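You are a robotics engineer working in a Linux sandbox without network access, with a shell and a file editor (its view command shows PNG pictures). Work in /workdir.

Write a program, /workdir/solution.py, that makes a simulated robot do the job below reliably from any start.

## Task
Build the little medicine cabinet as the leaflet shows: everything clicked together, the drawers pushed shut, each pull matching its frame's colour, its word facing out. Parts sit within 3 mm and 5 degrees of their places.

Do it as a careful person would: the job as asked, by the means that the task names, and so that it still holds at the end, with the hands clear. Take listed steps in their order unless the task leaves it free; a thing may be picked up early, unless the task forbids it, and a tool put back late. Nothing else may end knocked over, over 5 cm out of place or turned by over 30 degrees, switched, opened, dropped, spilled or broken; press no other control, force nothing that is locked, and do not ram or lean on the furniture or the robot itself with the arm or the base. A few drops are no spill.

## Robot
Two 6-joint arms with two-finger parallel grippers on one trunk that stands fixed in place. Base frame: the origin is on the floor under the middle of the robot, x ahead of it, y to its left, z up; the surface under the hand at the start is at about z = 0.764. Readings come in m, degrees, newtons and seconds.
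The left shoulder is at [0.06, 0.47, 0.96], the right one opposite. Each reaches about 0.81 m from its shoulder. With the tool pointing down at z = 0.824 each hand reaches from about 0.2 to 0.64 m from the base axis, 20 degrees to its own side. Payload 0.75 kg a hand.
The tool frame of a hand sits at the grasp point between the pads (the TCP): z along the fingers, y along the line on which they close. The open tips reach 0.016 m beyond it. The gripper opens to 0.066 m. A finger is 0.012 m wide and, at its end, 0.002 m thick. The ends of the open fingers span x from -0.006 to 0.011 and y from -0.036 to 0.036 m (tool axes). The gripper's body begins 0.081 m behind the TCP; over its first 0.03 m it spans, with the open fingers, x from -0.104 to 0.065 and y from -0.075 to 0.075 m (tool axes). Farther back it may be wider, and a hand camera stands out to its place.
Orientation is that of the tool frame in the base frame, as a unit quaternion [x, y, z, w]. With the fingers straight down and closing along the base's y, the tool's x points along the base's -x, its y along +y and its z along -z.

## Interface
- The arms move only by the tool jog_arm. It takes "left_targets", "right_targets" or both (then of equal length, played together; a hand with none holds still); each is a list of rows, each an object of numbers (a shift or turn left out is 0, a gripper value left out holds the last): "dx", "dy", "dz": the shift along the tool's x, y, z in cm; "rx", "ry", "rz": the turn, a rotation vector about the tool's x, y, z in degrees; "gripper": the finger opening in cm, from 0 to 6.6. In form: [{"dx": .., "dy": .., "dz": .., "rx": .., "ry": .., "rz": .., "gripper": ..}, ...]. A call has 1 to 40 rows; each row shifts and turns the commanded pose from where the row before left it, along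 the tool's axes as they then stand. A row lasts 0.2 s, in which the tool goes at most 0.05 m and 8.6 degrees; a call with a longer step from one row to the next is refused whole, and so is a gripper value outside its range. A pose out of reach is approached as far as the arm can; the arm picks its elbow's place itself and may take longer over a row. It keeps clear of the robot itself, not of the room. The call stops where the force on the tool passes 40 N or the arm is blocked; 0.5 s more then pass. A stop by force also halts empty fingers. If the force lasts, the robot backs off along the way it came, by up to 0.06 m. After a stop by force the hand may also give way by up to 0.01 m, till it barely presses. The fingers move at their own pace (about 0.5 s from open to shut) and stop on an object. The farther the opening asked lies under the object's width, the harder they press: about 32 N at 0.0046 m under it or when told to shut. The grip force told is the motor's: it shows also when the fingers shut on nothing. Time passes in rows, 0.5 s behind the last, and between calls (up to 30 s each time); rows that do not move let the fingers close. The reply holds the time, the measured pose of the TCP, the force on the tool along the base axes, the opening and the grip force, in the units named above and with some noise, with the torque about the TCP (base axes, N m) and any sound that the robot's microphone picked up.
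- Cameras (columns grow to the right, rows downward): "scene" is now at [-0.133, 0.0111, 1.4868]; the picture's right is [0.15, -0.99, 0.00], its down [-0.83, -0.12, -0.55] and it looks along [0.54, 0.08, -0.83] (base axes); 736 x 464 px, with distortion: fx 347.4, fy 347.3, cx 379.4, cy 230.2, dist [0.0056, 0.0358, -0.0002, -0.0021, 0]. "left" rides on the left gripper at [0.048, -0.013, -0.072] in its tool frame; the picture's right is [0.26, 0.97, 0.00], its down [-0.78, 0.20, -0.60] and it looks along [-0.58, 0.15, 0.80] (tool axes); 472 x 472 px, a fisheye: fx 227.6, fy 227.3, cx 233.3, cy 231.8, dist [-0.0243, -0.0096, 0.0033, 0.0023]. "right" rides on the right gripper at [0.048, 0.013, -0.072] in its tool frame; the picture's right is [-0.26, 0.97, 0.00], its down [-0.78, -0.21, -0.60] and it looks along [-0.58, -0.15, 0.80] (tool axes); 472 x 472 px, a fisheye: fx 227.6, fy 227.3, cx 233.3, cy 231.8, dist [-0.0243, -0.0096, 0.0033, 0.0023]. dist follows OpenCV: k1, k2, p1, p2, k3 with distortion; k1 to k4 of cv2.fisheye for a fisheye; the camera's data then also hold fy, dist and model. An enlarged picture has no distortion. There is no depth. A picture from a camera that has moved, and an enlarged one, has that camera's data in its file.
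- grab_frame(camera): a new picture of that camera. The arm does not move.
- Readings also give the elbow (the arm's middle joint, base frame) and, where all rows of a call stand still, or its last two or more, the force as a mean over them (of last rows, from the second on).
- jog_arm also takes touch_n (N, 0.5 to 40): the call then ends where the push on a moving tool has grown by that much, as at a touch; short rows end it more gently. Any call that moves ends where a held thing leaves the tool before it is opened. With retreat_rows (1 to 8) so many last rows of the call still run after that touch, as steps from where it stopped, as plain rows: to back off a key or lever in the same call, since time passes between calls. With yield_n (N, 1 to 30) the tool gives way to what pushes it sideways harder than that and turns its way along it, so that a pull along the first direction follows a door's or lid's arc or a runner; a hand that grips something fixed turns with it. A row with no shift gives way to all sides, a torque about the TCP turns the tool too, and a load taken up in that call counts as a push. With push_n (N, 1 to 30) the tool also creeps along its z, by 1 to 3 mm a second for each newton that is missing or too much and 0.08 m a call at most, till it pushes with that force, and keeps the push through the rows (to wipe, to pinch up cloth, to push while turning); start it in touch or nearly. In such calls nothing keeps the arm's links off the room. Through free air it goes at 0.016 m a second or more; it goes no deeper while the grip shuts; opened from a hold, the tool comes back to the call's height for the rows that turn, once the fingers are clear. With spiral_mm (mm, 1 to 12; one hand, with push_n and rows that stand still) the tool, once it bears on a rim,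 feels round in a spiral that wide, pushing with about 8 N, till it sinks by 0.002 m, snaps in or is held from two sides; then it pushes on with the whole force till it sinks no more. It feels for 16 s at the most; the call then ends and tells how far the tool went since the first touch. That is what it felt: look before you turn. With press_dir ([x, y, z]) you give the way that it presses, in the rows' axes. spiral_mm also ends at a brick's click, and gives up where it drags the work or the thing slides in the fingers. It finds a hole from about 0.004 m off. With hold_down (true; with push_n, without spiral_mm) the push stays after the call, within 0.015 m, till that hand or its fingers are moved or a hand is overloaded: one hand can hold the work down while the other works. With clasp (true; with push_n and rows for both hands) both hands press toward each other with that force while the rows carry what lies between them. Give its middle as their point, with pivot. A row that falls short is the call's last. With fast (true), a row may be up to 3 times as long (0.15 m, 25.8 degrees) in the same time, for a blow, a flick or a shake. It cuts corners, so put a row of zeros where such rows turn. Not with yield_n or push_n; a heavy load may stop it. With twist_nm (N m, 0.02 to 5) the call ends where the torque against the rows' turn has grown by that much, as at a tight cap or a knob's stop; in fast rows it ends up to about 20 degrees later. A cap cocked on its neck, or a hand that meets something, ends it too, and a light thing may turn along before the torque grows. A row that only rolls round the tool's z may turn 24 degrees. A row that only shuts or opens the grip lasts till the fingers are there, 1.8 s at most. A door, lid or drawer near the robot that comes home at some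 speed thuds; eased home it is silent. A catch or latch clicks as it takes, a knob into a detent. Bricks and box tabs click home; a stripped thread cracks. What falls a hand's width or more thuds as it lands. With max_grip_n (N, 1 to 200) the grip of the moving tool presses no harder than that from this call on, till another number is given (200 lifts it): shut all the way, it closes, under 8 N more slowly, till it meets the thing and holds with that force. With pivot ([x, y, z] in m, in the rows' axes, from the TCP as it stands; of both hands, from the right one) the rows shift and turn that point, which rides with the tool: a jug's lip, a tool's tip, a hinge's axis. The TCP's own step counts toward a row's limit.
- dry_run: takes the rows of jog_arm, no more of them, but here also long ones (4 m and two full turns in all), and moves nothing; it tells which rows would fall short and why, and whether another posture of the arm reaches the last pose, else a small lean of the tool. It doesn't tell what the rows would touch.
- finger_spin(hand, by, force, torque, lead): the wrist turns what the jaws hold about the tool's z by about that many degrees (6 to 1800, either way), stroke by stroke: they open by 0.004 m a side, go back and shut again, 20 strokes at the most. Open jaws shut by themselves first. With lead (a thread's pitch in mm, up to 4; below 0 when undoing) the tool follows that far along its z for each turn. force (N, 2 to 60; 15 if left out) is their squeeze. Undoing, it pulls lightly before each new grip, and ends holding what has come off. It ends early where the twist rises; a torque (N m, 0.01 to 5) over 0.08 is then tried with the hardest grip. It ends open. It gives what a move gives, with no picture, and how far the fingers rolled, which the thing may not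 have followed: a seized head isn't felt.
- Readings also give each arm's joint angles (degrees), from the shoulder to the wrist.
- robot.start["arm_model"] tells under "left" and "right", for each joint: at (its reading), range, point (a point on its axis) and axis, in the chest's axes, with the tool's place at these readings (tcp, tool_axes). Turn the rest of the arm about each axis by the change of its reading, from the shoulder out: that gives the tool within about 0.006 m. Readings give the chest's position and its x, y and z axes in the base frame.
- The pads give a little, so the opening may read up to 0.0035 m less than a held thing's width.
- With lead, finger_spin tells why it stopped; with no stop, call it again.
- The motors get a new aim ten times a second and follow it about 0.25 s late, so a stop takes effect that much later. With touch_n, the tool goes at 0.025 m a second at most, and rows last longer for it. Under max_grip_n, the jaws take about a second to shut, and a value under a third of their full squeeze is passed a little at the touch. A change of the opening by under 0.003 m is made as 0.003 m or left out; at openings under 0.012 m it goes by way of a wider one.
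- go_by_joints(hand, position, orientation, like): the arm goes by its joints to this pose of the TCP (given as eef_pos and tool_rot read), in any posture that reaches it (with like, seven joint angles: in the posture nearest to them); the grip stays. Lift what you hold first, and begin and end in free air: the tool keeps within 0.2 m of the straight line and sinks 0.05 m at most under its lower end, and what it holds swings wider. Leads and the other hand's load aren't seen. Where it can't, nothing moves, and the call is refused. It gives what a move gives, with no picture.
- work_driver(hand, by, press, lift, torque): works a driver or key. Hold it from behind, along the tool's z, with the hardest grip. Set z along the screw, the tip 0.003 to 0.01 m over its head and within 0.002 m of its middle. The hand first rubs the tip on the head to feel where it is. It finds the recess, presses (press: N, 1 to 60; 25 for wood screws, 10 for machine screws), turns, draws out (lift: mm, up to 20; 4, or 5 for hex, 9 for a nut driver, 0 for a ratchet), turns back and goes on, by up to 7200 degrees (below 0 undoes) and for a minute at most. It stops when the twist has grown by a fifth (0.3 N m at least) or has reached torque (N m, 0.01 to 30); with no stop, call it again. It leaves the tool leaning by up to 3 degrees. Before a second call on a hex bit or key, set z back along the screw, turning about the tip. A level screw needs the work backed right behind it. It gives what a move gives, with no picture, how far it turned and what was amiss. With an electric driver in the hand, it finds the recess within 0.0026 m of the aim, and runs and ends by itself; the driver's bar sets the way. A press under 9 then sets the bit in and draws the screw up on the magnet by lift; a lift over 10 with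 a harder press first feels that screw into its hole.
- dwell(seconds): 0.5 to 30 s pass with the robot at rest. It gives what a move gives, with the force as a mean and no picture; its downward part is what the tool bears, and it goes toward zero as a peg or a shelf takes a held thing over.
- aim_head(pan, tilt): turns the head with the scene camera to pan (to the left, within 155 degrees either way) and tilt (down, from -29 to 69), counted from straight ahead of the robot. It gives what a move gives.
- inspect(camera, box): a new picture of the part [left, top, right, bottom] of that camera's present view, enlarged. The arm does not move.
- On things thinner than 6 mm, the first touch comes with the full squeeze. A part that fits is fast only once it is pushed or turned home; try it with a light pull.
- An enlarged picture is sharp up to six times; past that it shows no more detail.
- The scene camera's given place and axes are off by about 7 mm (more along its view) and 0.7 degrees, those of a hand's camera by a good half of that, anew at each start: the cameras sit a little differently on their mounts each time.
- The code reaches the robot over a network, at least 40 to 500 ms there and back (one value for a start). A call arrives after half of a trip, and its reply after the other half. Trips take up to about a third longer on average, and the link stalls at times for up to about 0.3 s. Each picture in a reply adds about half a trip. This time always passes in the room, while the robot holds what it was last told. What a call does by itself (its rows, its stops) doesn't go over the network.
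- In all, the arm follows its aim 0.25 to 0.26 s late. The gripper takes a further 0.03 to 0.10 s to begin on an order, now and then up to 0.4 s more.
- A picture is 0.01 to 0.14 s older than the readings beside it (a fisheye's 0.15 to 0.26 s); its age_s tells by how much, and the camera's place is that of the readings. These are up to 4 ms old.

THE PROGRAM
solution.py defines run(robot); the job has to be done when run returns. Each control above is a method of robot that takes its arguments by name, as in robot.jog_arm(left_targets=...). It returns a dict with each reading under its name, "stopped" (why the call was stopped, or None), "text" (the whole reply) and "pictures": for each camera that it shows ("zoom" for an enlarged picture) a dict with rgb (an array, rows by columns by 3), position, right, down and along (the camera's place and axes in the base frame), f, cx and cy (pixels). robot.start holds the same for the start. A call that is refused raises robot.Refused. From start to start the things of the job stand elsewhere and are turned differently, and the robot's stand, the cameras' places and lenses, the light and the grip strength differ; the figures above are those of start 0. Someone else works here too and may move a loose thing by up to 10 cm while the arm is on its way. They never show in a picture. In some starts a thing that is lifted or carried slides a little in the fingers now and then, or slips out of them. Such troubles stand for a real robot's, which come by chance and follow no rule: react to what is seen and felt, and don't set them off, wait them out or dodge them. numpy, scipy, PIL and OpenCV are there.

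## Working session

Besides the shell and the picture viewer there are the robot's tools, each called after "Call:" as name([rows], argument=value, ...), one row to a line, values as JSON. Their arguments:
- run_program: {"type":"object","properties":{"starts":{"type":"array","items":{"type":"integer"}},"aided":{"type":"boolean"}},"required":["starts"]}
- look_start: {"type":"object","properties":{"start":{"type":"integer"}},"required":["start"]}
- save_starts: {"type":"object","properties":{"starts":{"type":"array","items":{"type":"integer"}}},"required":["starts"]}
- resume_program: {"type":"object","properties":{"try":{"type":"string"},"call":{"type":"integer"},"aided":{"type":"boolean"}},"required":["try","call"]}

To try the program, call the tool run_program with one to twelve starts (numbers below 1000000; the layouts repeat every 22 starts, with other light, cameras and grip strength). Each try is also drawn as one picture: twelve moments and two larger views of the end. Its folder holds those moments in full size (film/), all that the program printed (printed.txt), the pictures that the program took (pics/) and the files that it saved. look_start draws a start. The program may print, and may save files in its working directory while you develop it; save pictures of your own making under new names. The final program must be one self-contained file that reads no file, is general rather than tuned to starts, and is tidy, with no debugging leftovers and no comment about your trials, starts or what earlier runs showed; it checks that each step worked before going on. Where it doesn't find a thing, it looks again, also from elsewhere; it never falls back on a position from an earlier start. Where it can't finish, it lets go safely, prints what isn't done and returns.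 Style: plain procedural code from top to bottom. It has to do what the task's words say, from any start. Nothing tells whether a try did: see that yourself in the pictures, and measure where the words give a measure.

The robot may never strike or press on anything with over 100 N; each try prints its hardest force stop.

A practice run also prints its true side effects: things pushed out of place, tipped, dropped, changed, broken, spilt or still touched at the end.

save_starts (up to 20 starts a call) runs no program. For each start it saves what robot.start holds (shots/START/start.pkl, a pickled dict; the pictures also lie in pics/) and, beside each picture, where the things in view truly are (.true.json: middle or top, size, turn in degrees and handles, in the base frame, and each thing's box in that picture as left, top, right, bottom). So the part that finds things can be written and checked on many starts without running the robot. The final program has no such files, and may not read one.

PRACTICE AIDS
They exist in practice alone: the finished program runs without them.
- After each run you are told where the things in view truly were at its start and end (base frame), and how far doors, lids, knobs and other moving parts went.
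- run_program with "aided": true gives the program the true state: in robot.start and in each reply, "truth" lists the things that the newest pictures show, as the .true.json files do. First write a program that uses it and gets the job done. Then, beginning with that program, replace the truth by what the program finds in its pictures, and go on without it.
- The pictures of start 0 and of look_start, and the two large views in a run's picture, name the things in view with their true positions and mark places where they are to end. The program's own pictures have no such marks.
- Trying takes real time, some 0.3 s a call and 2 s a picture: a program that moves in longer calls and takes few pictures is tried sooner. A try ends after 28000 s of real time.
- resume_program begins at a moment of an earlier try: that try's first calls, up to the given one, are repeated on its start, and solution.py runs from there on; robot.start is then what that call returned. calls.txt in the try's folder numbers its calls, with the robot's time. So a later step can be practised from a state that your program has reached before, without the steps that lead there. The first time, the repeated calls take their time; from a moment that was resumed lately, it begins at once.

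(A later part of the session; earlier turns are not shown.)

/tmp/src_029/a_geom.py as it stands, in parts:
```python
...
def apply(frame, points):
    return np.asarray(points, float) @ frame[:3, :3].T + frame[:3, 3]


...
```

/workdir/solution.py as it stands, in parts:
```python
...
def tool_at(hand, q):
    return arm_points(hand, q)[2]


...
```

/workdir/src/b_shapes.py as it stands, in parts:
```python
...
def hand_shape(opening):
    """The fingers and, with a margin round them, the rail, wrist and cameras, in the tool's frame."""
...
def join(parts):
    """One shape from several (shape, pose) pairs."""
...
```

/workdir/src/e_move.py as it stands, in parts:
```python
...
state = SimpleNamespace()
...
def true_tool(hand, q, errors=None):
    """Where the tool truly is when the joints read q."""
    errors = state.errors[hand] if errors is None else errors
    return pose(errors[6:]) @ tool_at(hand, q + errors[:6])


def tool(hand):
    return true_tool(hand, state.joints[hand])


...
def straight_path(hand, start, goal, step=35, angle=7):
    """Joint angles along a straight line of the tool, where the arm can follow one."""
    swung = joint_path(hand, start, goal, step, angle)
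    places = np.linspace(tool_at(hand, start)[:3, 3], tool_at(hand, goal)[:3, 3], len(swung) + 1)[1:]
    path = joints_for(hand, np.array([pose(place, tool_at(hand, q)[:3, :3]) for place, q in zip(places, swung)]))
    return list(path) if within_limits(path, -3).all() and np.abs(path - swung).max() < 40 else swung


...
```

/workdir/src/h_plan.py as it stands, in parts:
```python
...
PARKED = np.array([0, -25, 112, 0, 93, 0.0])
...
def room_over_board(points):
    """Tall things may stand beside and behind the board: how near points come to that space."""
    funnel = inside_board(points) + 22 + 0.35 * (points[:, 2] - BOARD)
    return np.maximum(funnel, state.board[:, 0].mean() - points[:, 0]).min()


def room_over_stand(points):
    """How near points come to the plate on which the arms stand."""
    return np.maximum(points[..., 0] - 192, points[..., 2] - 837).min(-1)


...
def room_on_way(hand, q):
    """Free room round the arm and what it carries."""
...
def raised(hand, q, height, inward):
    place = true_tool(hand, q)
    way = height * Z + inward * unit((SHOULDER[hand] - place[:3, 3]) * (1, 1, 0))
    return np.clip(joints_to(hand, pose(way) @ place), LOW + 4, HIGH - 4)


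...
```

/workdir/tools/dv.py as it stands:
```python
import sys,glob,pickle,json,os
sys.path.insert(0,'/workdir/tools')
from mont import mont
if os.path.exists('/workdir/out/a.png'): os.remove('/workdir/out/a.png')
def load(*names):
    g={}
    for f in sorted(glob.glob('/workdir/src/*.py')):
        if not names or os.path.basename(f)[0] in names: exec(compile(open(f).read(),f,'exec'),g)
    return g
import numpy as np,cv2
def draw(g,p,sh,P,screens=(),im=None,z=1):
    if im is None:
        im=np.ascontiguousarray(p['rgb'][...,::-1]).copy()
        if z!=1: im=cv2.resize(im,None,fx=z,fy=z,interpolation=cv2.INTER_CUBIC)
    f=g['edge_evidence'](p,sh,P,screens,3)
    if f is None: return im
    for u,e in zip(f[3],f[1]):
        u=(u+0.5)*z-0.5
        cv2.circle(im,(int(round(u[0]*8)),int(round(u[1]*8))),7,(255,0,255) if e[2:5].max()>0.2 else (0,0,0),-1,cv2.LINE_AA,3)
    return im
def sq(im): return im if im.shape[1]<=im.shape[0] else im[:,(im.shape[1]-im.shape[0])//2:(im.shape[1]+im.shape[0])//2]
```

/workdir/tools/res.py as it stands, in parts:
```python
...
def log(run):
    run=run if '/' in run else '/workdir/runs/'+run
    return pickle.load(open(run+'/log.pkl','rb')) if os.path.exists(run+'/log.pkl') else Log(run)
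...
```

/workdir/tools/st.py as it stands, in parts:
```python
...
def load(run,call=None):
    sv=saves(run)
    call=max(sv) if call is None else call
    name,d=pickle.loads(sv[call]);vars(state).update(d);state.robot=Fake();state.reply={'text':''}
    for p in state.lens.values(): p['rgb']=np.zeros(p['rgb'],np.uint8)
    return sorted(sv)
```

```bash
cd /workdir; sed -n "895,996p" runs/030_start25/log.txt | grep -v "  ~" | cut -c1-170; sed -n "968,990p" runs/030_start25/log.txt | grep "  ~" | cut -c1-150; cat tools/st.py; cat tools/show.py | head -40
```

```text
  . line up [ 0.32  0.43  0.   -0.32 -0.15  0.75] 4.66
  . line up [-0.65 -2.12  0.   -0.71  0.04  0.18] 5.51
  . line up [ 0.5   1.27  0.   -0.11 -0.27  0.82] 4.75
  . line up [ 0.2   1.18  0.   -0.11 -0.27  0.82] 4.75
  . line up [-0.63 -0.34  0.   -0.48  0.01  0.5 ] 5.71
  . line up [ 0.66 -0.67  0.   -0.18 -0.34 -0.05] 4.55
  . line up [-0.67  0.65  0.    0.19 -0.16 -0.35] 6.32
  . line up [-0.03  0.15  0.    0.18 -0.33 -0.39] 5.48
  . lowered [-1.46  1.74 -6.47  0.51  0.8   0.32] [-0.9  0.8  2.7]
  . sight right [-2.64 -4.41  2.02 -1.73  2.25 -2.03] [1.77 3.38 1.21 0.78 1.38 1.01]
  . sight left [ 0.44  0.49  0.78  0.79 -0.75  1.52] [0.42 0.88 2.8  2.18 1.73 1.6 ]
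  . sight right [0.84 2.28 1.38 0.62 1.58 0.12] [2.07 3.59 1.45 0.84 1.41 1.16]
  . relative [0.22 0.96 1.95 0.87 0.54 0.35] ['right', 'left']
     true blue drawer frame [0.446, 0.222, 0.801] -91.0 0
     true blue drawer pull [0.373, 0.225, 0.798] 90.0 2
  . press 3 [-1.44  0.53 -1.28] [-0.5 -0.6  4.3]
  . press 5 [-1.43  0.14 -2.21] [-0.2 -0.9  6.9]
  . press 7 [-1.58  0.16 -2.69] [-1.3 -0.9 10.7]
  . press 9 [-1.71 -0.15 -3.11] [-2.4  0.9 15.7]
  . press 11 [-1.63 -0.25 -3.62] [-2.  -0.1 14.8]
  . press 13 [-2.84 -0.51 -6.11] [-2.  -2.2 13.8]
  . press 15 [-3.8  -0.19 -8.76] [-3.6 -1.4 17.5]
  . press 17 [-3.43 -0.09 -9.27] [-5.6  1.3 21.6]
  . press 19 [-2.99 -0.2  -9.59] [-5.8  2.8 24.1]
  . press 21 [-2.89 -0.09 -9.77] [-4.7  2.4 24.4]
  . press 23 [ -3.09   0.12 -10.86] [-5.7 -0.9 27.2]
  . press 25 [ -2.73   0.13 -10.97] [-6.2 -0.8 30.6]
  . press 27 [ -2.49   0.33 -10.75] [-7.1  2.4 34.1]
  . sight left [-6.24 -3.35 15.5   0.39  1.89  0.2 ] [0.69 1.45 3.66 2.26 1.88 1.65]
  . sight left [-4.37  1.84  3.37  1.16  3.1   0.34] [0.57 1.3  3.12 2.24 1.86 1.64]
  . relative [-4.49  1.81  5.17  0.98  2.62  0.31] ['left']
     true blue drawer frame [0.452, 0.22, 0.812] -92.0 8
     true blue drawer pull [0.371, 0.223, 0.81] 89.0 15
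  . sight left [-1.24  3.69  3.96 -0.14 -3.2  -0.83] [0.41 1.08 2.9  2.23 1.74 1.62]
  . relative [-1.41  3.71  5.75 -0.07 -3.19 -0.73] ['left']
     true blue drawer frame [0.456, 0.216, 0.823] -94.0 12
     true blue drawer pull [0.376, 0.219, 0.819] 88.0 18
  . sight left [-5.89 -2.71 14.3   0.06  0.89 -1.03] [1.07 3.26 6.03 2.32 2.01 1.88]
  . sight left [-4.34  3.53  5.12  2.24  1.6  -1.07] [0.41 0.97 2.84 2.21 1.67 1.6 ]
  . relative [-4.42  3.57  6.4   1.91  1.37 -0.99] ['left']
     true blue drawer frame [0.458, 0.211, 0.825] -92.0 13
     true blue drawer pull [0.378, 0.214, 0.826] 89.0 15
the place for the blue pull is not seen
!! TROUBLE the place for the blue pull is not seen call 435
  . travel right 26 0.0 False
  . travel left 23 0.0 False
  ! call 437 the left upper arm leant on something, up to 7 N | heard: thud
the blue frame is not found
!! TROUBLE the blue frame is not found call 440
the blue frame is not found
!! TROUBLE the blue frame is not found call 441
the blue frame is not found
!! TROUBLE the blue frame is not found call 442
the blue frame is not found
!! TROUBLE the blue frame is not found call 443
Traceback (most recent call last): | line 1883, in do_job | line 1078, in refresh | <run_path>.Stuck: the blue frame is not found |  | During handling of the above except
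import sys,pickle,time;sys.path.insert(0,'/workdir')
import numpy as np
import solution as S
from solution import *
from res import saves,log
class Fake:
    n=0
    class Refused(Exception): pass
def load(run,call=None):
    sv=saves(run)
    call=max(sv) if call is None else call
    name,d=pickle.loads(sv[call]);vars(state).update(d);state.robot=Fake();state.reply={'text':''}
    for p in state.lens.values(): p['rgb']=np.zeros(p['rgb'],np.uint8)
    return sorted(sv)
import sys;sys.path.insert(0,'tools')
from dv import *
g=load()
run=glob.glob(f"runs/{sys.argv[1]}*")[0];from res import log;L=log(run)
ims=[]
for a in sys.argv[4:]:
    raw=a.endswith('r');i=int(a.rstrip('r'));r=L[i]
    im=np.ascontiguousarray(r['p']['rgb'][...,::-1]) if raw or r.get('shape') is None else draw(g,r['p'],r['shape'],r['place'],r['screens'])
    im=im.copy()
    if len(sys.argv)>6: im=np.ascontiguousarray(sq(im))
    cv2.putText(im,f"#{i} {r['tag']}",(3,14),0,0.55,(0,255,255),1);ims.append(im)
mont(ims,'out/a.png',int(sys.argv[2]),float(sys.argv[3]))
```

```bash
cd /workdir; grep -n "  ! call" runs/030_start25/log.txt | cut -c1-200; grep -n "press\|lowered\|  ! call" runs/030_start23/log.txt | cut -c1-140 | tail -60; ls runs/030_start25 runs/030_start25/film | head -40; sed -n '405,440p' runs/030_start25/calls.txt | cut -c1-160
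```

```text
186:  ! call 73 heard: snap
285:  ! call 117 heard: snap
391:  ! call 167 heard: snap
576:  ! call 249 heard: snap
986:  ! call 437 the left upper arm leant on something, up to 7 N | heard: thud
161:  . lowered [ 0.28  0.31 -3.41  0.19  0.43  0.76] [-1.5  1.6  2.9]
185:  . press 3 [ 0.21 -0.09 -0.2 ] [ 2.9 -1.5  8. ]
186:  . press 5 [ 0.04 -0.29 -0.16] [ 2.5 -2.2  9.9]
187:  ! call 74 heard: snap
188:  . press 7 [-0.25  0.03 -1.16] [ 4.2 -2.6 12.6]
267:  . lowered [-0.1  -0.07 -4.67  0.19  0.05  0.08] [-2.7  1.   1. ]
291:  ! call 123 heard: snap
292:  . press 3 [-0.48  0.1  -1.28] [ 3.2 -2.3  8.3]
364:  . lowered [-0.01 -0.2  -3.98  0.2   0.1   0.11] [-3.5  2.5  4.5]
388:  . press 3 [-0.1 -0.   0. ] [-0.8  0.7  7.5]
389:  . press 5 [-0.18 -0.01 -0.05] [ 2.4 -1.7 12. ]
390:  . press 7 [ 0.14 -0.2  -0.13] [ 0.2  0.4 13.4]
391:  . press 9 [-0.06 -0.11 -0.13] [ 1.2  0.  14. ]
392:  . press 11 [ 0.17 -0.21 -0.19] [ 2.3  0.  19. ]
393:  . press 13 [ 0.29 -0.22 -0.24] [ 0.1  1.  19. ]
394:  ! call 169 heard: snap
395:  . press 15 [ 0.39 -0.01 -1.44] [ 3.4 -2.1 22.9]
487:  . lowered [-0.27  0.17 -2.58  0.5  -0.   -0.26] [-1.9  1.6  1.3]
503:  . press 3 [-0.78 -0.74 -1.37] [ 2.1 -0.8  2.9]
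504:  . press 5 [-1.13 -0.72 -4.87] [-1.9  3.3  4.4]
505:  ! call 226 heard: snap
506:  . press 7 [-0.74 -0.62 -6.64] [ 2.2 -0.5 12.4]
767:  . lowered [-1.21  1.9  -5.57  1.14 -0.38  0.36] [-1.5  2.3  2.8]
785:  . press 3 [-0.07  0.04 -1.52] [ 0.9 -1.   4.3]
786:  . press 5 [ 0.04 -0.31 -2.71] [ 0.6 -2.3  7. ]
787:  ! call 354 heard: snap
788:  . press 7 [-0.47 -0.12 -3.69] [-0.4  0.8 12. ]
1100:  . lowered [-0.89  0.4  -5.75 -0.25  3.37 -0.63] [-0.1 -0.2  2.1]
1125:  . press 3 [-0.3   0.23 -0.99] [ 2.  -2.6  5.3]
1126:  . press 5 [-0.29  0.24 -2.06] [-0.2 -2.5 10. ]
1127:  ! call 479 heard: snap
1128:  . press 7 [ 0.04 -0.05 -2.53] [-0.3 -1.8 10.8]
1429:  . lowered [ 0.56  0.54 -6.74  0.99 -0.29  1.04] [-1.2  2.5  1.7]
1452:  . press 3 [-0.26  0.24 -0.61] [-1.1  0.2  5.7]
1453:  . press 5 [-0.68  0.15 -1.81] [-2.1  0.9  9.9]
1454:  ! call 596 heard: snap
1455:  . press 7 [-1.15 -0.19 -2.54] [-2.   2.3 11.9]
runs/030_start25:
calls.txt
film
film.png
log.idx
log.stream
log.txt
moves.pkl
pics
printed.txt
saves.stream
solution.py

runs/030_start25/film:
00_0s.png
01_23s.png
02_69s.png
03_97s.png
04_152s.png
05_194s.png
06_299s.png
07_388s.png
08_544s.png
09_690s.png
10_898s.png
11_974s.png
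405 915.3 s jog_arm
406 916.6 s jog_arm
407 918.0 s jog_arm
408 919.3 s jog_arm
409 920.9 s jog_arm
410 922.2 s jog_arm
411 923.6 s jog_arm
412 924.9 s jog_arm
413 926.3 s jog_arm
414 927.6 s jog_arm
415 929.4 s jog_arm
416 931.7 s jog_arm
417 933.6 s jog_arm
418 933.9 s inspect
419 934.2 s inspect
420 934.6 s grab_frame
421 937.5 s jog_arm
422 939.7 s jog_arm
423 939.9 s inspect
424 940.3 s inspect
425 940.6 s grab_frame
426 943.5 s jog_arm
427 945.6 s jog_arm
428 945.9 s inspect
429 946.2 s inspect
430 946.5 s grab_frame
431 949.4 s jog_arm
432 951.6 s jog_arm
433 951.9 s inspect
434 952.2 s inspect
435 952.5 s grab_frame
436 960.0 s jog_arm
437 969.0 s jog_arm
438 970.3 s jog_arm
439 970.5 s inspect
440 972.2 s inspect
```

```bash
cd /workdir; grep -n "~.* #39[0-9]\|~.* #40[0-9]\|~.* #38[5-9]" runs/030_start25/log.txt | cut -c1-110; for r in runs/030_start* runs/029_start*; do python3 - "$r" <<'E'
import sys,re
r=sys.argv[1]
try: L=open(r+'/log.txt').read().split('\n')
except: sys.exit()
out=[];cur=None;step=''
for l in L:
    if '. step' in l: step=l.split('step')[1].strip()
    m=re.match(r'\s+\. press (\d+) \[(.*?)\] \[(.*?)\]',l)
    if m and 'pull' in step:
        f=int(m[1]);d=[float(x) for x in m[2].split()];F=[float(x) for x in m[3].split()]
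        if f==3: out.append(None)
        out[-1]='%s:%d,%.0f,%.0fN'%(step.split()[2][0],f,d[2],F[2])
print(r[5:],' '.join(out))
E
done
```

```text
912:  ~right white #385 0.91 [ 0.8  1.  -0.7 -0.2  0.1  0. ]
913:  ~right blue #386 0.93 [0.7 1.4 1.1 1.5 0.9 0.6]
915:  ~scene white #387 0.00 [ 0. -0.  0.  0. -0.  0.]
916:  ~left white #388 0.88 [-0.1 -0.  -0.2 -0.1  0.  -0. ]
917:  ~left blue #389 1.12 [ 0.1  0.   0.1  0.1 -0.4  0.1]
934:  ~left blue #390 1.04 [-2.6 -0.2  0.1  0.1 -0.1  0.1]
935:  ~right white #391 0.22 [ 1.7  4.1  8.7 -0.4 -0.1  0.3]
936:  ~scene white #392 0.00 [ 0. -0.  0.  0. -0.  0.]
937:  ~left white #393 0.84 [ 4.6  2.3 -2.6 -0.6 -2.3 -0.3]
938:  ~left blue #394 1.04 [ 0.   0.   0.   0.  -0.1  0. ]
940:  ~right white #395 0.08 [-0.7 -2.2 -3.2 -0.3 -0.7  0.3]
941:  ~scene white #396 0.00 [ 0. -0.  0.  0. -0.  0.]
942:  ~left white #397 0.94 [-1.7 -5.3 12.5 -0.8 -1.2 -0.1]
943:  ~left blue #398 1.04 [ 0.   0.   0.   0.  -0.1  0. ]
948:  ~left blue #399 0.99 [ 0.4 -0.1  1.   0.1 -1.4 -0.1]
949:  ~right white #400 0.00 [-0.6  0.   4.  -0.2  0.2 -0.3]
950:  ~scene white #401 0.00 [ 0. -0.  0.  0. -0.  0.]
951:  ~left white #402 0.74 [ 2.  -6.  10.8 -0.3  0.6  0.4]
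952:  ~left blue #403 0.99 [ 0.2  0.   0.4  0.1 -0.8 -0.1]
954:  ~right white #404 0.05 [-2.2 -0.9 -2.6 -0.   0.1 -0. ]
955:  ~scene white #405 0.00 [ 0. -0.  0.  0. -0.  0.]
956:  ~left white #406 0.66 [-0.  -0.2 -0.1  0.  -0.1 -0.1]
957:  ~left blue #407 0.99 [ 0.2  0.   0.4  0.1 -0.8 -0.1]
961:  ~left blue #408 0.96 [ 0.1  0.1  0.1  0.1  0.1 -0.1]
962:  ~right white #409 0.04 [-0.8 -1.   4.8 -0.3 -0.  -0.5]
030_start23 b:7,-4,12N g:7,-3,11N y:7,-3,12N
030_start25 b:27,-11,34N
030_start26 b:7,-4,11N g:9,-3,12N y:5,-3,12N
030_start27 b:7,-7,12N g:23,-4,24N y:5,-3,10N
030_start28 b:7,-3,12N g:15,-5,17N y:9,-4,12N
030_start30 b:7,-3,12N g:13,-4,15N y:5,-4,9N
030_start31 
030_start32 b:7,-5,12N g:17,-3,20N y:5,-2,9N
030_start34 b:17,-10,19N g:13,-5,14N y:7,-2,9N
030_start35 b:9,-4,13N g:7,-3,9N y:5,-3,9N
030_start36 b:9,-4,14N g:9,-2,14N y:5,-3,12N
030_start37 b:17,-10,26N g:5,-2,10N y:7,-3,12N
029_start0 b:17,-9,24N g:27,-4,26N y:15,-4,18N
029_start1 b:17,-10,27N
029_start10 
029_start12 
029_start14 b:5,-4,9N g:17,-5,20N y:7,-2,12N
029_start2 b:7,-4,12N g:7,-3,10N y:5,-2,10N
029_start4 
029_start5 b:19,-9,28N g:5,-3,8N y:15,-3,18N
029_start6 b:17,-10,22N g:5,-3,8N y:13,-5,15N
029_start7 b:5,-5,10N g:7,-5,11N y:9,-3,11N
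029_start8 b:21,-8,35N b:25,-6,37N b:23,-6,29N g:15,-6,18N y:7,-3,12N
```

```bash
cd /workdir; python3 tools/show.py 030_start25 3 1.0 385r 388r 387r 391r 393r 392r; sed -n 1,140p src/b_shapes.py | grep -n "def drawer_shape" -A32; grep -n "def pull_shape" -A14 src/b_shapes.py
```

```text
67:def drawer_shape():
68-    """Origin: the middle of the front's lower edge, on its inner face."""
69-    pieces = [(block((-3.3, 0), (-55, 55), (0, 42)), 0.6),
70-              (block((-23, -3.3), (-20, 20), (0.6, 3.5)), 0.6),
71-              (block((0, 107.3), (-48.2, 48.2), (0, 3)), 0),
72-              (block((107.3, 110.2), (-48.2, 48.2), (3, 33.3)), 0)]
73-    pieces += [(block((0, 106.5), (side * 48.2, side * 51), (0, 36.7)) + block([110.2], [side * 48.2], (0, 36.7)), 0)
74-               for side in (-1, 1)]
75-    pieces += [(post(side * 11, [(3, 3.5), (3, 7), (2.2, 12.1)], -14), 0) for side in (-1, 1)]
76-    return make_shape("white", pieces, 4)
77-
78-
79-def handle_shape():
80-    """Origin: between the feet."""
81-    pieces = [(block((-7.75, 7.75), (-37.55, 37.55), (28.5, 41.35)), 3)]
82-    pieces += [(post(side * 28, [(7.86, 0), (7.86, 30.5)]), 0) for side in (-1, 1)]
83-    return make_shape("red", pieces, 2)
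84-
85-
86-def pull_shape(colour):
87-    """Origin: between the holes. The word is on the front."""
88-    return make_shape(colour, [(block((-8, 8), (-21, 21), (0, 21.2)), 0.9)], 1.2)
89-
90-
91-@cache
92-def finger_shape(opening):
93-    """The fingers' ends in the tool's frame."""
94-    outline = [(-1, 0, 16), (9, 0, 16), (-1, 1.6, 16), (9, 1.6, 16),
95-               (-13.6, 3.4, -20), (16.6, 3.4, -20), (16, 17.3, -20), (-13.6, 17.3, -20)]
96-    pieces = [([(x, side * (opening / 2 + y), z) for x, y, z in outline], 0) for side in (-1, 1)]
97-    shape = make_shape("black", pieces, 1.0)
98-    shape["edges"] = shape["edges"][shape["edges"][:, 2] > -12]
99-    return shape
86:def pull_shape(colour):
87-    """Origin: between the holes. The word is on the front."""
88-    return make_shape(colour, [(block((-8, 8), (-21, 21), (0, 21.2)), 0.9)], 1.2)
89-
90-
91-@cache
92-def finger_shape(opening):
93-    """The fingers' ends in the tool's frame."""
94-    outline = [(-1, 0, 16), (9, 0, 16), (-1, 1.6, 16), (9, 1.6, 16),
95-               (-13.6, 3.4, -20), (16.6, 3.4, -20), (16, 17.3, -20), (-13.6, 17.3, -20)]
96-    pieces = [([(x, side * (opening / 2 + y), z) for x, y, z in outline], 0) for side in (-1, 1)]
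97-    shape = make_shape("black", pieces, 1.0)
98-    shape["edges"] = shape["edges"][shape["edges"][:, 2] > -12]
99-    return shape
100-
```

View /workdir/out/a.png

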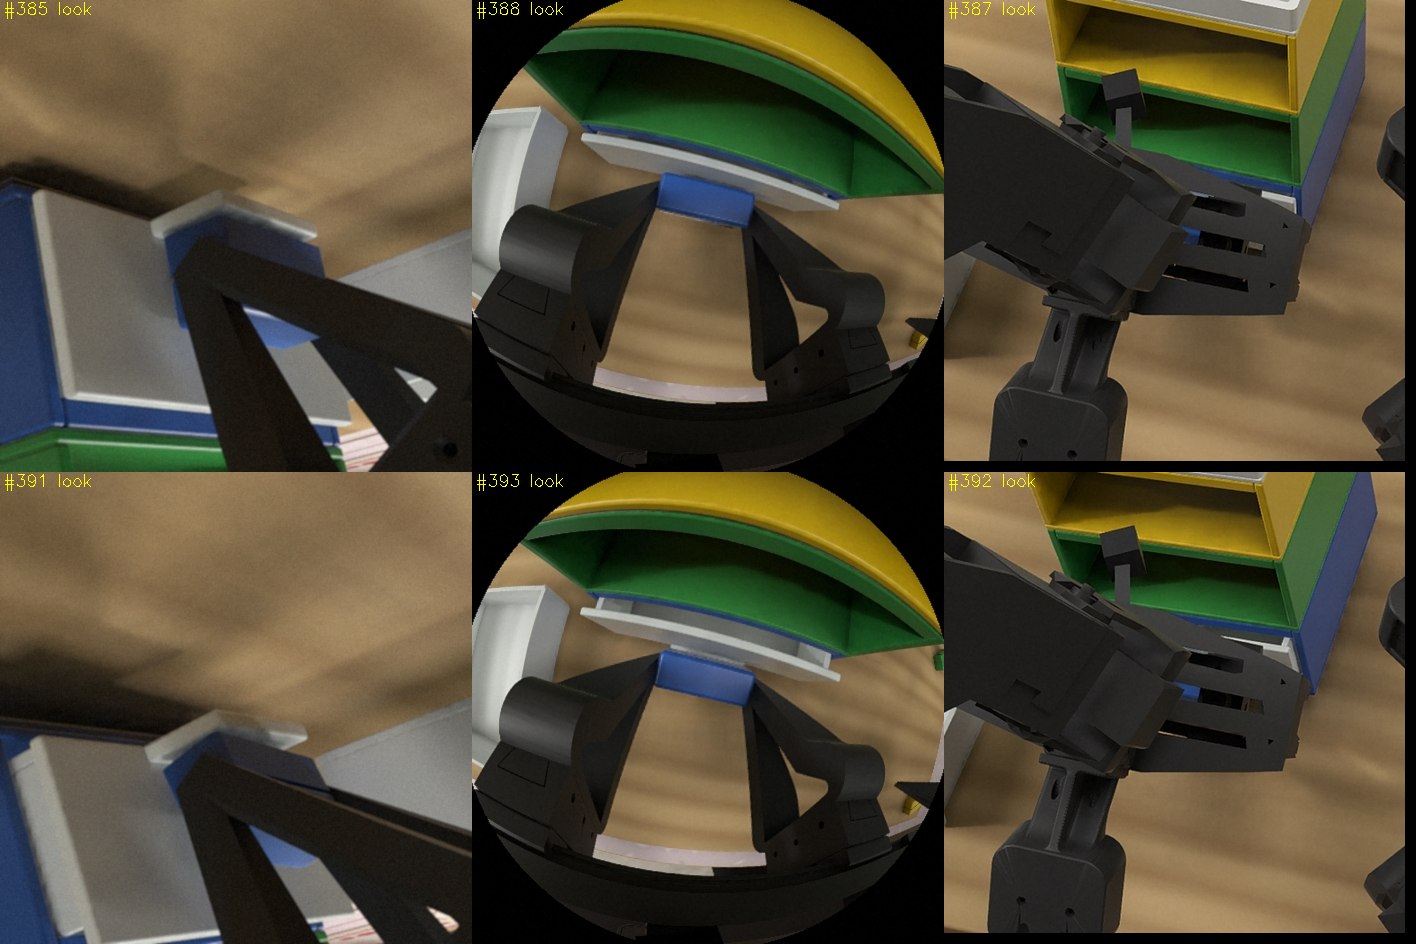

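```bash
cd /workdir; cat runs/030_start25/printed.txt | tail -5; python3 - <<'E'
import pickle,sys,numpy as np
sys.path.insert(0,'.')
np.set_printoptions(precision=2,suppress=True,linewidth=170)
import solution as S
M=pickle.load(open('runs/030_start25/moves.pkl','rb'))
for m in M:
    if 398<=m['n']<=432: print(m['n'],m['h'],S.tool_at(m['h'],m['q'])[:3,3],m['F'],m['T'],round(m['gap'],1),m['x'])
E
grep -n "press\|  ! call" runs/030_start25/log.txt | head -24 | cut -c1-90
```

```text
 line 1893, in do_job | line 1936, in note | RuntimeError: troubles |  ['the blue pull is not where it was', 'the place for the blue pull is not seen', 'the blue frame is not found']
398 left [366.7 233.3 807.2] [-0.9  0.8  2.7] [ 0.15 -0.02  0.13] 41.4 
402 left [365.2 233.8 805.9] [-0.5 -0.6  4.3] [ 0.11 -0.2  -0.1 ] 41.4 
403 left [365.3 233.4 805. ] [-0.2 -0.9  6.9] [ 0.09 -0.22 -0.06] 41.4 
404 left [365.1 233.4 804.5] [-1.3 -0.9 10.7] [-0.16 -0.42 -0.19] 41.4 
405 left [365.  233.1 804.1] [-2.4  0.9 15.7] [-0.22 -0.29 -0.16] 41.4 
406 left [365.1 233.  803.6] [-2.  -0.1 14.8] [ 0.   -0.4  -0.04] 41.4 
407 left [363.9 232.7 801.1] [-2.  -2.2 13.8] [ 0.06 -0.4   0.01] 41.4 
408 left [363.  233.  798.5] [-3.6 -1.4 17.5] [-0.02 -0.24  0.02] 41.4 
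409 left [363.4 233.1 798. ] [-5.6  1.3 21.6] [ 0.13 -0.42 -0.04] 41.4 
410 left [363.9 233.  797.7] [-5.8  2.8 24.1] [ 0.01 -0.41 -0.11] 41.4 
411 left [363.9 233.1 797.5] [-4.7  2.4 24.4] [ 0.07 -0.51 -0.14] 41.4 
412 left [363.7 233.3 796.4] [-5.7 -0.9 27.2] [ 0.16 -0.45 -0.05] 41.4 
413 left [364.1 233.3 796.3] [-6.2 -0.8 30.6] [ 0.38 -0.38  0.16] 41.4 
414 left [364.3 233.5 796.5] [-7.1  2.4 34.1] [ 0.27 -0.47 -0.12] 41.4 
415 left [364.2 233.1 797. ] [-0.8  1.4  1.4] [-0.18 -0.09 -0.12] 41.4 
416 left [364.7 234.6 823.5] [ 1.6 -1.7 -4.4] [-0.03  0.31  0.05] 41.4 
417 left [366.5 232.3 817. ] [ 1.2  0.1 -4.5] [-0.08  0.26 -0.12] 41.4 
421 left [369.2 232.  833.1] [ 1.4  0.3 -2.9] [-0.08  0.31  0.  ] 41.4 
422 left [370.8 228.8 825.2] [ 2.1 -1.5 -4.1] [-0.04  0.29  0.01] 41.4 
426 left [371.8 227.3 840.2] [-0.4  0.5 -3.2] [0.06 0.29 0.1 ] 41.4 
427 left [372.  223.2 832.4] [ 0.7 -0.7 -3.9] [0.02 0.28 0.12] 41.4 
431 left [376.2 219.8 848.2] [-1.   1.7 -5.2] [-0.12  0.3  -0.1 ] 41.4 
432 left [376.7 218.6 838.7] [ 0.1 -1.1 -3.5] [-0.2   0.33 -0.06] 41.4 
183:  . press 3 [-0.09  0.3  -0.6 ] [-0.5  0.   5.4]
184:  . press 5 [ 0.4   0.19 -0.69] [-0.2 -0.6  9.6]
185:  . press 7 [ 0.41  0.47 -0.77] [ 2.5 -1.4 10.3]
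186:  ! call 73 heard: snap
187:  . press 9 [-0.09  0.68 -1.38] [ 1.4 -1.6 12. ]
283:  . press 3 [ 0.   -0.02 -0.08] [ 1.7 -0.9  8.5]
284:  . press 5 [ 0.01  0.06 -0.36] [ 2.8 -1.5 10.5]
285:  ! call 117 heard: snap
286:  . press 7 [-0.49  0.16 -0.95] [-0.6  0.4 11.9]
382:  . press 3 [ 0.1  -0.11 -0.09] [ 1.5 -0.6  8.6]
383:  . press 5 [ 0.21 -0.02 -0.07] [-0.5  0.1 10.1]
384:  . press 7 [ 0.31 -0.03 -0.06] [-4.5  2.3 10.4]
385:  . press 9 [ 0.51 -0.14 -0.25] [ 1.6 -0.8 17.5]
386:  . press 11 [ 0.51 -0.14 -0.25] [-0.2 -0.8 19.1]
387:  . press 13 [ 0.51 -0.15 -0.23] [-0.5  0.  21.1]
388:  . press 15 [ 0.51  0.04 -0.32] [ 1.1 -1.6 21.9]
389:  . press 17 [ 0.41  0.04 -0.41] [ 1.6 -1.6 23.3]
390:  . press 19 [ 0.52  0.13 -0.51] [-1.9  1.  23.9]
391:  ! call 167 heard: snap
392:  . press 21 [ 0.11 -0.06 -1.02] [-3.  1. 26.]
568:  . press 3 [ 0.02  0.99 -0.96] [ 2.6 -2.3  6.4]
569:  . press 5 [-0.47  1.38 -1.34] [ 0.4 -1.4  7.3]
570:  . press 7 [-0.57  1.27 -1.62] [ 2.3 -2.6 13.2]
571:  . press 9 [-0.65  1.35 -1.67] [ 2.  -2.7 14.6]
```

View /workdir/runs/030_start25/film/11_974s.png

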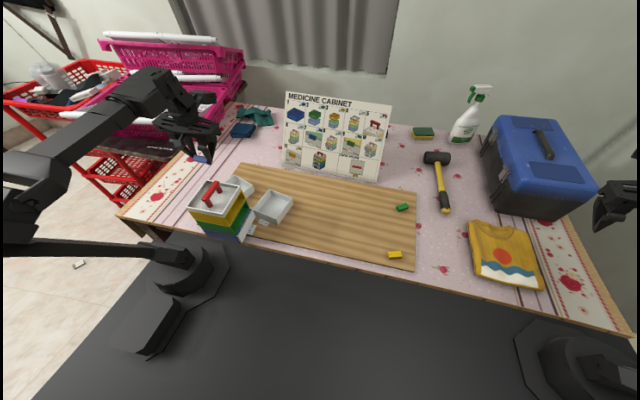

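```bash
cd /workdir; cat > /tmp/d31.py <<'E'
import sys;sys.path.insert(0,'tools')
from st import *
np.set_printoptions(precision=1,suppress=True,linewidth=170)
print(load('030_start31',300))
hand='right';start=state.joints[hand];goal=PARKED
print(start,tool(hand)[:3,3],state.joints['left'],state.board)
for lv,inw in((None,0),(910,0),(960,60),(1060,0),(1110,130)):
    heights=[tool_at(hand,q)[2,3] for q in (start,goal)]
    way=[goal] if lv is None else [raised(hand,q,max(lv-h,0),inw) for q,h in zip((start,goal),heights)]+[goal]
    path=[start]
    for q in way: path+=straight_path(hand,path[-1],q,25,6)+[q]
    r=[room_on_way(hand,q) for q in path];k=int(np.argmin(r));q=path[k]
    pl=true_tool(hand,q);sh=hand_shape(round(state.gap[hand]))
    print(lv,inw,len(path),k,min(r),pl[:3,3],q,'board',room_over_board(apply(pl,np.concatenate(sh['corners']))),'stand',room_over_stand(apply(pl,sh['edges'][:,:3])))
E
python3 /tmp/d31.py; python3 - <<'E'
import re,glob
for r in sorted(glob.glob('/workdir/runs/0[23][09]_start*')):
    try: L=open(r+'/log.txt').read().split('\n')
    except: continue
    step='';out=[];tip=[];big=[]
    for l in L:
        if '. step' in l: step=l.split('step')[1].strip()
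        m=re.match(r'\s+\. press (\d+) \[(.*?)\] \[(.*?)\]',l)
        if m:
            f=int(m[1]);d=[float(x) for x in m[2].split()]
            if 'handle' in step:
                if f==3: out.append(0)
                out[-1]=f
            if 'blue pull' in step:
                if f==3: tip.append([])
                tip[-1].append(round(d[2]))
        m=re.match(r'\s+\. travel \w+ \d+ ([\d.]+)',l)
        if m and float(m[1])>30: big.append(round(float(m[1])))
    print(r[-11:],'handle',out,'blue',[t for t in tip if len(t)>4],'travel',big[:6])
E
```

```text
[35, 77, 120, 167, 186, 231, 272, 284, 300]
[35.3 62.2 42.8 35.8 96.8 58.6] [411.3 -77.1 823.8] [  0.  -25.  111.7   0.2  93.3   0.4] [[ 238.1 -162.3  773. ]
 [ 578.8 -164.   773. ]
 [ 582.5  592.3  773. ]
 [ 241.8  594.   773. ]]
None 0 22 9 -71.9155779690225 [ 354.1 -254.9  937.6] [ 25.   12.1 102.   21.2  77.1  31.3] board -71.9155779690225 stand 136.81711386995465
910 0 27 14 -60.169118936061125 [ 347.6 -274.6  995.1] [ 23.3   4.5 100.2  19.3  83.9  33.5] board -60.169118936061125 stand 138.90403499724835
960 60 30 13 -40.2685081203355 [ 325.2 -230.9  998.9] [28.1  8.7 96.2 25.3 89.1 41.5] board -40.2685081203355 stand 143.20056860490968
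1060 0 30 16 -49.5491602532927 [ 350.7 -238.2 1036.9] [24.9  7.3 90.4 26.1 91.3 46.5] board -49.5491602532927 stand 179.94523891070241
1110 130 37 17 -11.731513112967605 [ 288.  -237.3 1113.6] [ 28.5   1.8  84.4  29.8 108.2  54.8] board -11.731513112967605 stand 259.41276345306164
/029_start0 handle [7] blue [[-2, -3, -4, -5, -7, -8, -8, -9]] travel [161, 193]
/029_start1 handle [5] blue [[-3, -4, -5, -7, -8, -8, -8, -10]] travel [279, 171]
029_start10 handle [] blue [] travel []
029_start12 handle [13] blue [] travel [175, 173]
029_start14 handle [9] blue [] travel [158]
/029_start2 handle [7] blue [] travel [68, 158, 50, 95, 85]
/029_start4 handle [9] blue [] travel []
/029_start5 handle [5] blue [[-1, -3, -3, -5, -7, -7, -7, -8, -9]] travel [172]
/029_start6 handle [13] blue [[-1, -2, -2, -2, -4, -8, -9, -10]] travel [236]
/029_start7 handle [9] blue [] travel [373]
/029_start8 handle [9] blue [[-2, -3, -4, -7, -7, -7, -7, -7, -8, -8], [-2, -3, -4, -6, -6, -7, -7, -7, -7, -7, -7, -6], [-1, -3, -4, -4, -4, -4, -4, -5, -5, -5, -6]] travel [63, 35]
030_start23 handle [7] blue [] travel [169, 168, 116, 138]
030_start25 handle [19] blue [[-1, -2, -3, -3, -4, -6, -9, -9, -10, -10, -11, -11, -11]] travel [247, 160]
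030_start26 handle [9] blue [] travel []
030_start27 handle [7] blue [] travel [113]
030_start28 handle [11] blue [] travel [109]
030_start30 handle [19] blue [] travel [64, 159]
030_start31 handle [21] blue [] travel [126, 705, 705, 705, 705, 705]
030_start32 handle [17] blue [] travel [209]
030_start34 handle [9] blue [[-1, -3, -4, -6, -9, -9, -10, -10]] travel [361, 68]
030_start35 handle [15] blue [] travel [192, 139, 78]
030_start36 handle [9] blue [] travel [198]
030_start37 handle [17] blue [[-2, -3, -3, -3, -8, -9, -9, -10]] travel [196]
```

```bash
cd /workdir; cat tools/ed.py; cat src/a_geom.py | sed -n 1,70p; cat tools/res.py; cat tools/tries.py
```

```text
def sub(p,*pairs):
    p='/workdir/'+p;s=open(p).read()
    for a,b in zip(pairs[::2],pairs[1::2]):
        assert s.count(a)==1,(p,a,s.count(a))
        s=s.replace(a,b)
    open(p,'w').write(s)
def func(p,name,new):
    import re
    p='/workdir/'+p;s=open(p).read()
    m=re.search(r'^(@cache\n)?def '+name+r'\(.*?(?=\n\n\n|\n*\Z)',s,re.S|re.M);assert m,name
    s=s[:m.start()]+new.strip('\n')+s[m.end():]
    open(p,'w').write(re.sub(r'\n{4,}','\n\n\n',s))
from contextlib import suppress
from functools import cache
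from itertools import product
from types import SimpleNamespace

import cv2
import numpy as np
from scipy.optimize import least_squares
from scipy.spatial import ConvexHull
from scipy.spatial.transform import Rotation

# Lengths are in mm and angles in degrees; poses are 4 x 4 matrices.
X, Y, Z = np.eye(3)
UPRIGHT = np.eye(4)
inv = np.linalg.inv
norm = np.linalg.norm


# ---------------------------------------------------------------- poses

def turn(vector):
    return Rotation.from_rotvec(vector, degrees=True).as_matrix()


def turn_vector(matrix):
    return Rotation.from_matrix(matrix[:3, :3]).as_rotvec(degrees=True)


def pose(position=(0, 0, 0), rotation=np.eye(3)):
    result = np.eye(4)
    result[:3, :3] = rotation
    result[:3, 3] = position
    return result


def shift(x=0, y=0, z=0):
    return pose((x, y, z))


def spin(vector):
    return pose(rotation=turn(vector))


def apply(frame, points):
    return np.asarray(points, float) @ frame[:3, :3].T + frame[:3, 3]


def unit(vectors):
    return vectors / np.maximum(norm(vectors, axis=-1, keepdims=True), 1e-12)


def gap_between(a, b):
    """Shift and turn that lead from pose a to pose b, along a's axes."""
    step = inv(a) @ b
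    return np.r_[step[:3, 3], turn_vector(step)]


def moved(frame, gap):
    return frame @ pose(gap[:3], turn(gap[3:]))


def carried(frame):
    """Turns a small gap along the axes of `frame` into one along the axes that `frame` is given in."""
    rotation, lever = frame[:3, :3], np.cross(np.eye(3), frame[:3, 3])
    return np.block([[rotation, np.radians(lever @ rotation)], [0 * rotation, rotation]])


def heading(frame):
    return np.degrees(np.arctan2(frame[1, 0] - frame[0, 1], frame[0, 0] + frame[1, 1]))

"python3 tools/res.py RUN_startN call -> writes blob.py for resume; no args: none"
import sys,glob,pickle,zlib,base64,os
def saves(run):
    run='/workdir/runs/'+run
    if os.path.exists(run+'/saves.pkl'): return pickle.load(open(run+'/saves.pkl','rb'))
    S={};f=open(run+'/saves.stream','rb')
    while True:
        try: n,b=pickle.load(f);S[n]=b
        except Exception: return S
class Log:
    def __init__(s,run):
        run=run if '/' in run else '/workdir/runs/'+run
        s.f=open(run+'/log.stream','rb')
        if os.path.exists(run+'/log.idx'): s.idx=pickle.load(open(run+'/log.idx','rb'))
        else:
            s.idx=[]
            while True:
                k=s.f.tell()
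                try: pickle.load(s.f);s.idx.append(k)
                except Exception: break
    def __len__(s): return len(s.idx)
    def at(s,k): s.f.seek(k);return pickle.load(s.f)
    def __getitem__(s,i):
        r=s.at(s.idx[i]);r['key']=r['p'] if isinstance(r['p'],int) else s.idx[i]
        if isinstance(r['p'],int): r['p']=s.at(r['p'])['p']
        r['shape']['edges']=r['shape']['edges'].astype(float);return r
def log(run):
    run=run if '/' in run else '/workdir/runs/'+run
    return pickle.load(open(run+'/log.pkl','rb')) if os.path.exists(run+'/log.pkl') else Log(run)
if __name__=='__main__':
    if len(sys.argv)<2: open('blob.py','w').write('BLOB=None\n')
    else:
        n=int(sys.argv[2]);open('blob.py','w').write('BLOB=(%r,%d)\n'%(base64.b64encode(zlib.compress(saves(sys.argv[1])[n])).decode(),n));print(sys.argv[1],n)
import sys,glob,re
for f in sorted(glob.glob(f'runs/{sys.argv[1]}_start*/log.txt'),key=lambda f:int(re.search(r'start(\d+)',f)[1])):
    out=[];cur=None
    for l in open(f):
        if l.startswith('  . step'):
            w=l.split();n=l[9:].strip()
            k={'click':w[4][0].upper()+(w[5][0] if w[5]!='on' else w[4][1]),'put':'D'+n.split()[-2][0],'push':'s'+n.split()[-3][0],'check':'chk'}[w[2]]
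            cur=[k,0,0,0,0,''];out.append(cur)
        elif cur:
            if l.startswith('  . lowered'): cur[1]+=1
            if l.startswith('  . relative'): cur[2]+=1
            if l.startswith('== set down'): cur[3]+=1
            if l.startswith('  . press'): cur[4]=max(cur[4],int(float(l.split()[2])))
            if l.startswith('!!'): cur[5]+='!'
    print(re.search(r'start(\d+)',f)[1].rjust(4),' '.join(c[0]+(f'{c[1]}' if c[1] else '')+(f'/{c[2]}' if c[2]>1+2*c[1] else '')+'^'*c[3]+(f'p{c[4]}' if c[4] else '')+c[5] for c in out[:26]))
```

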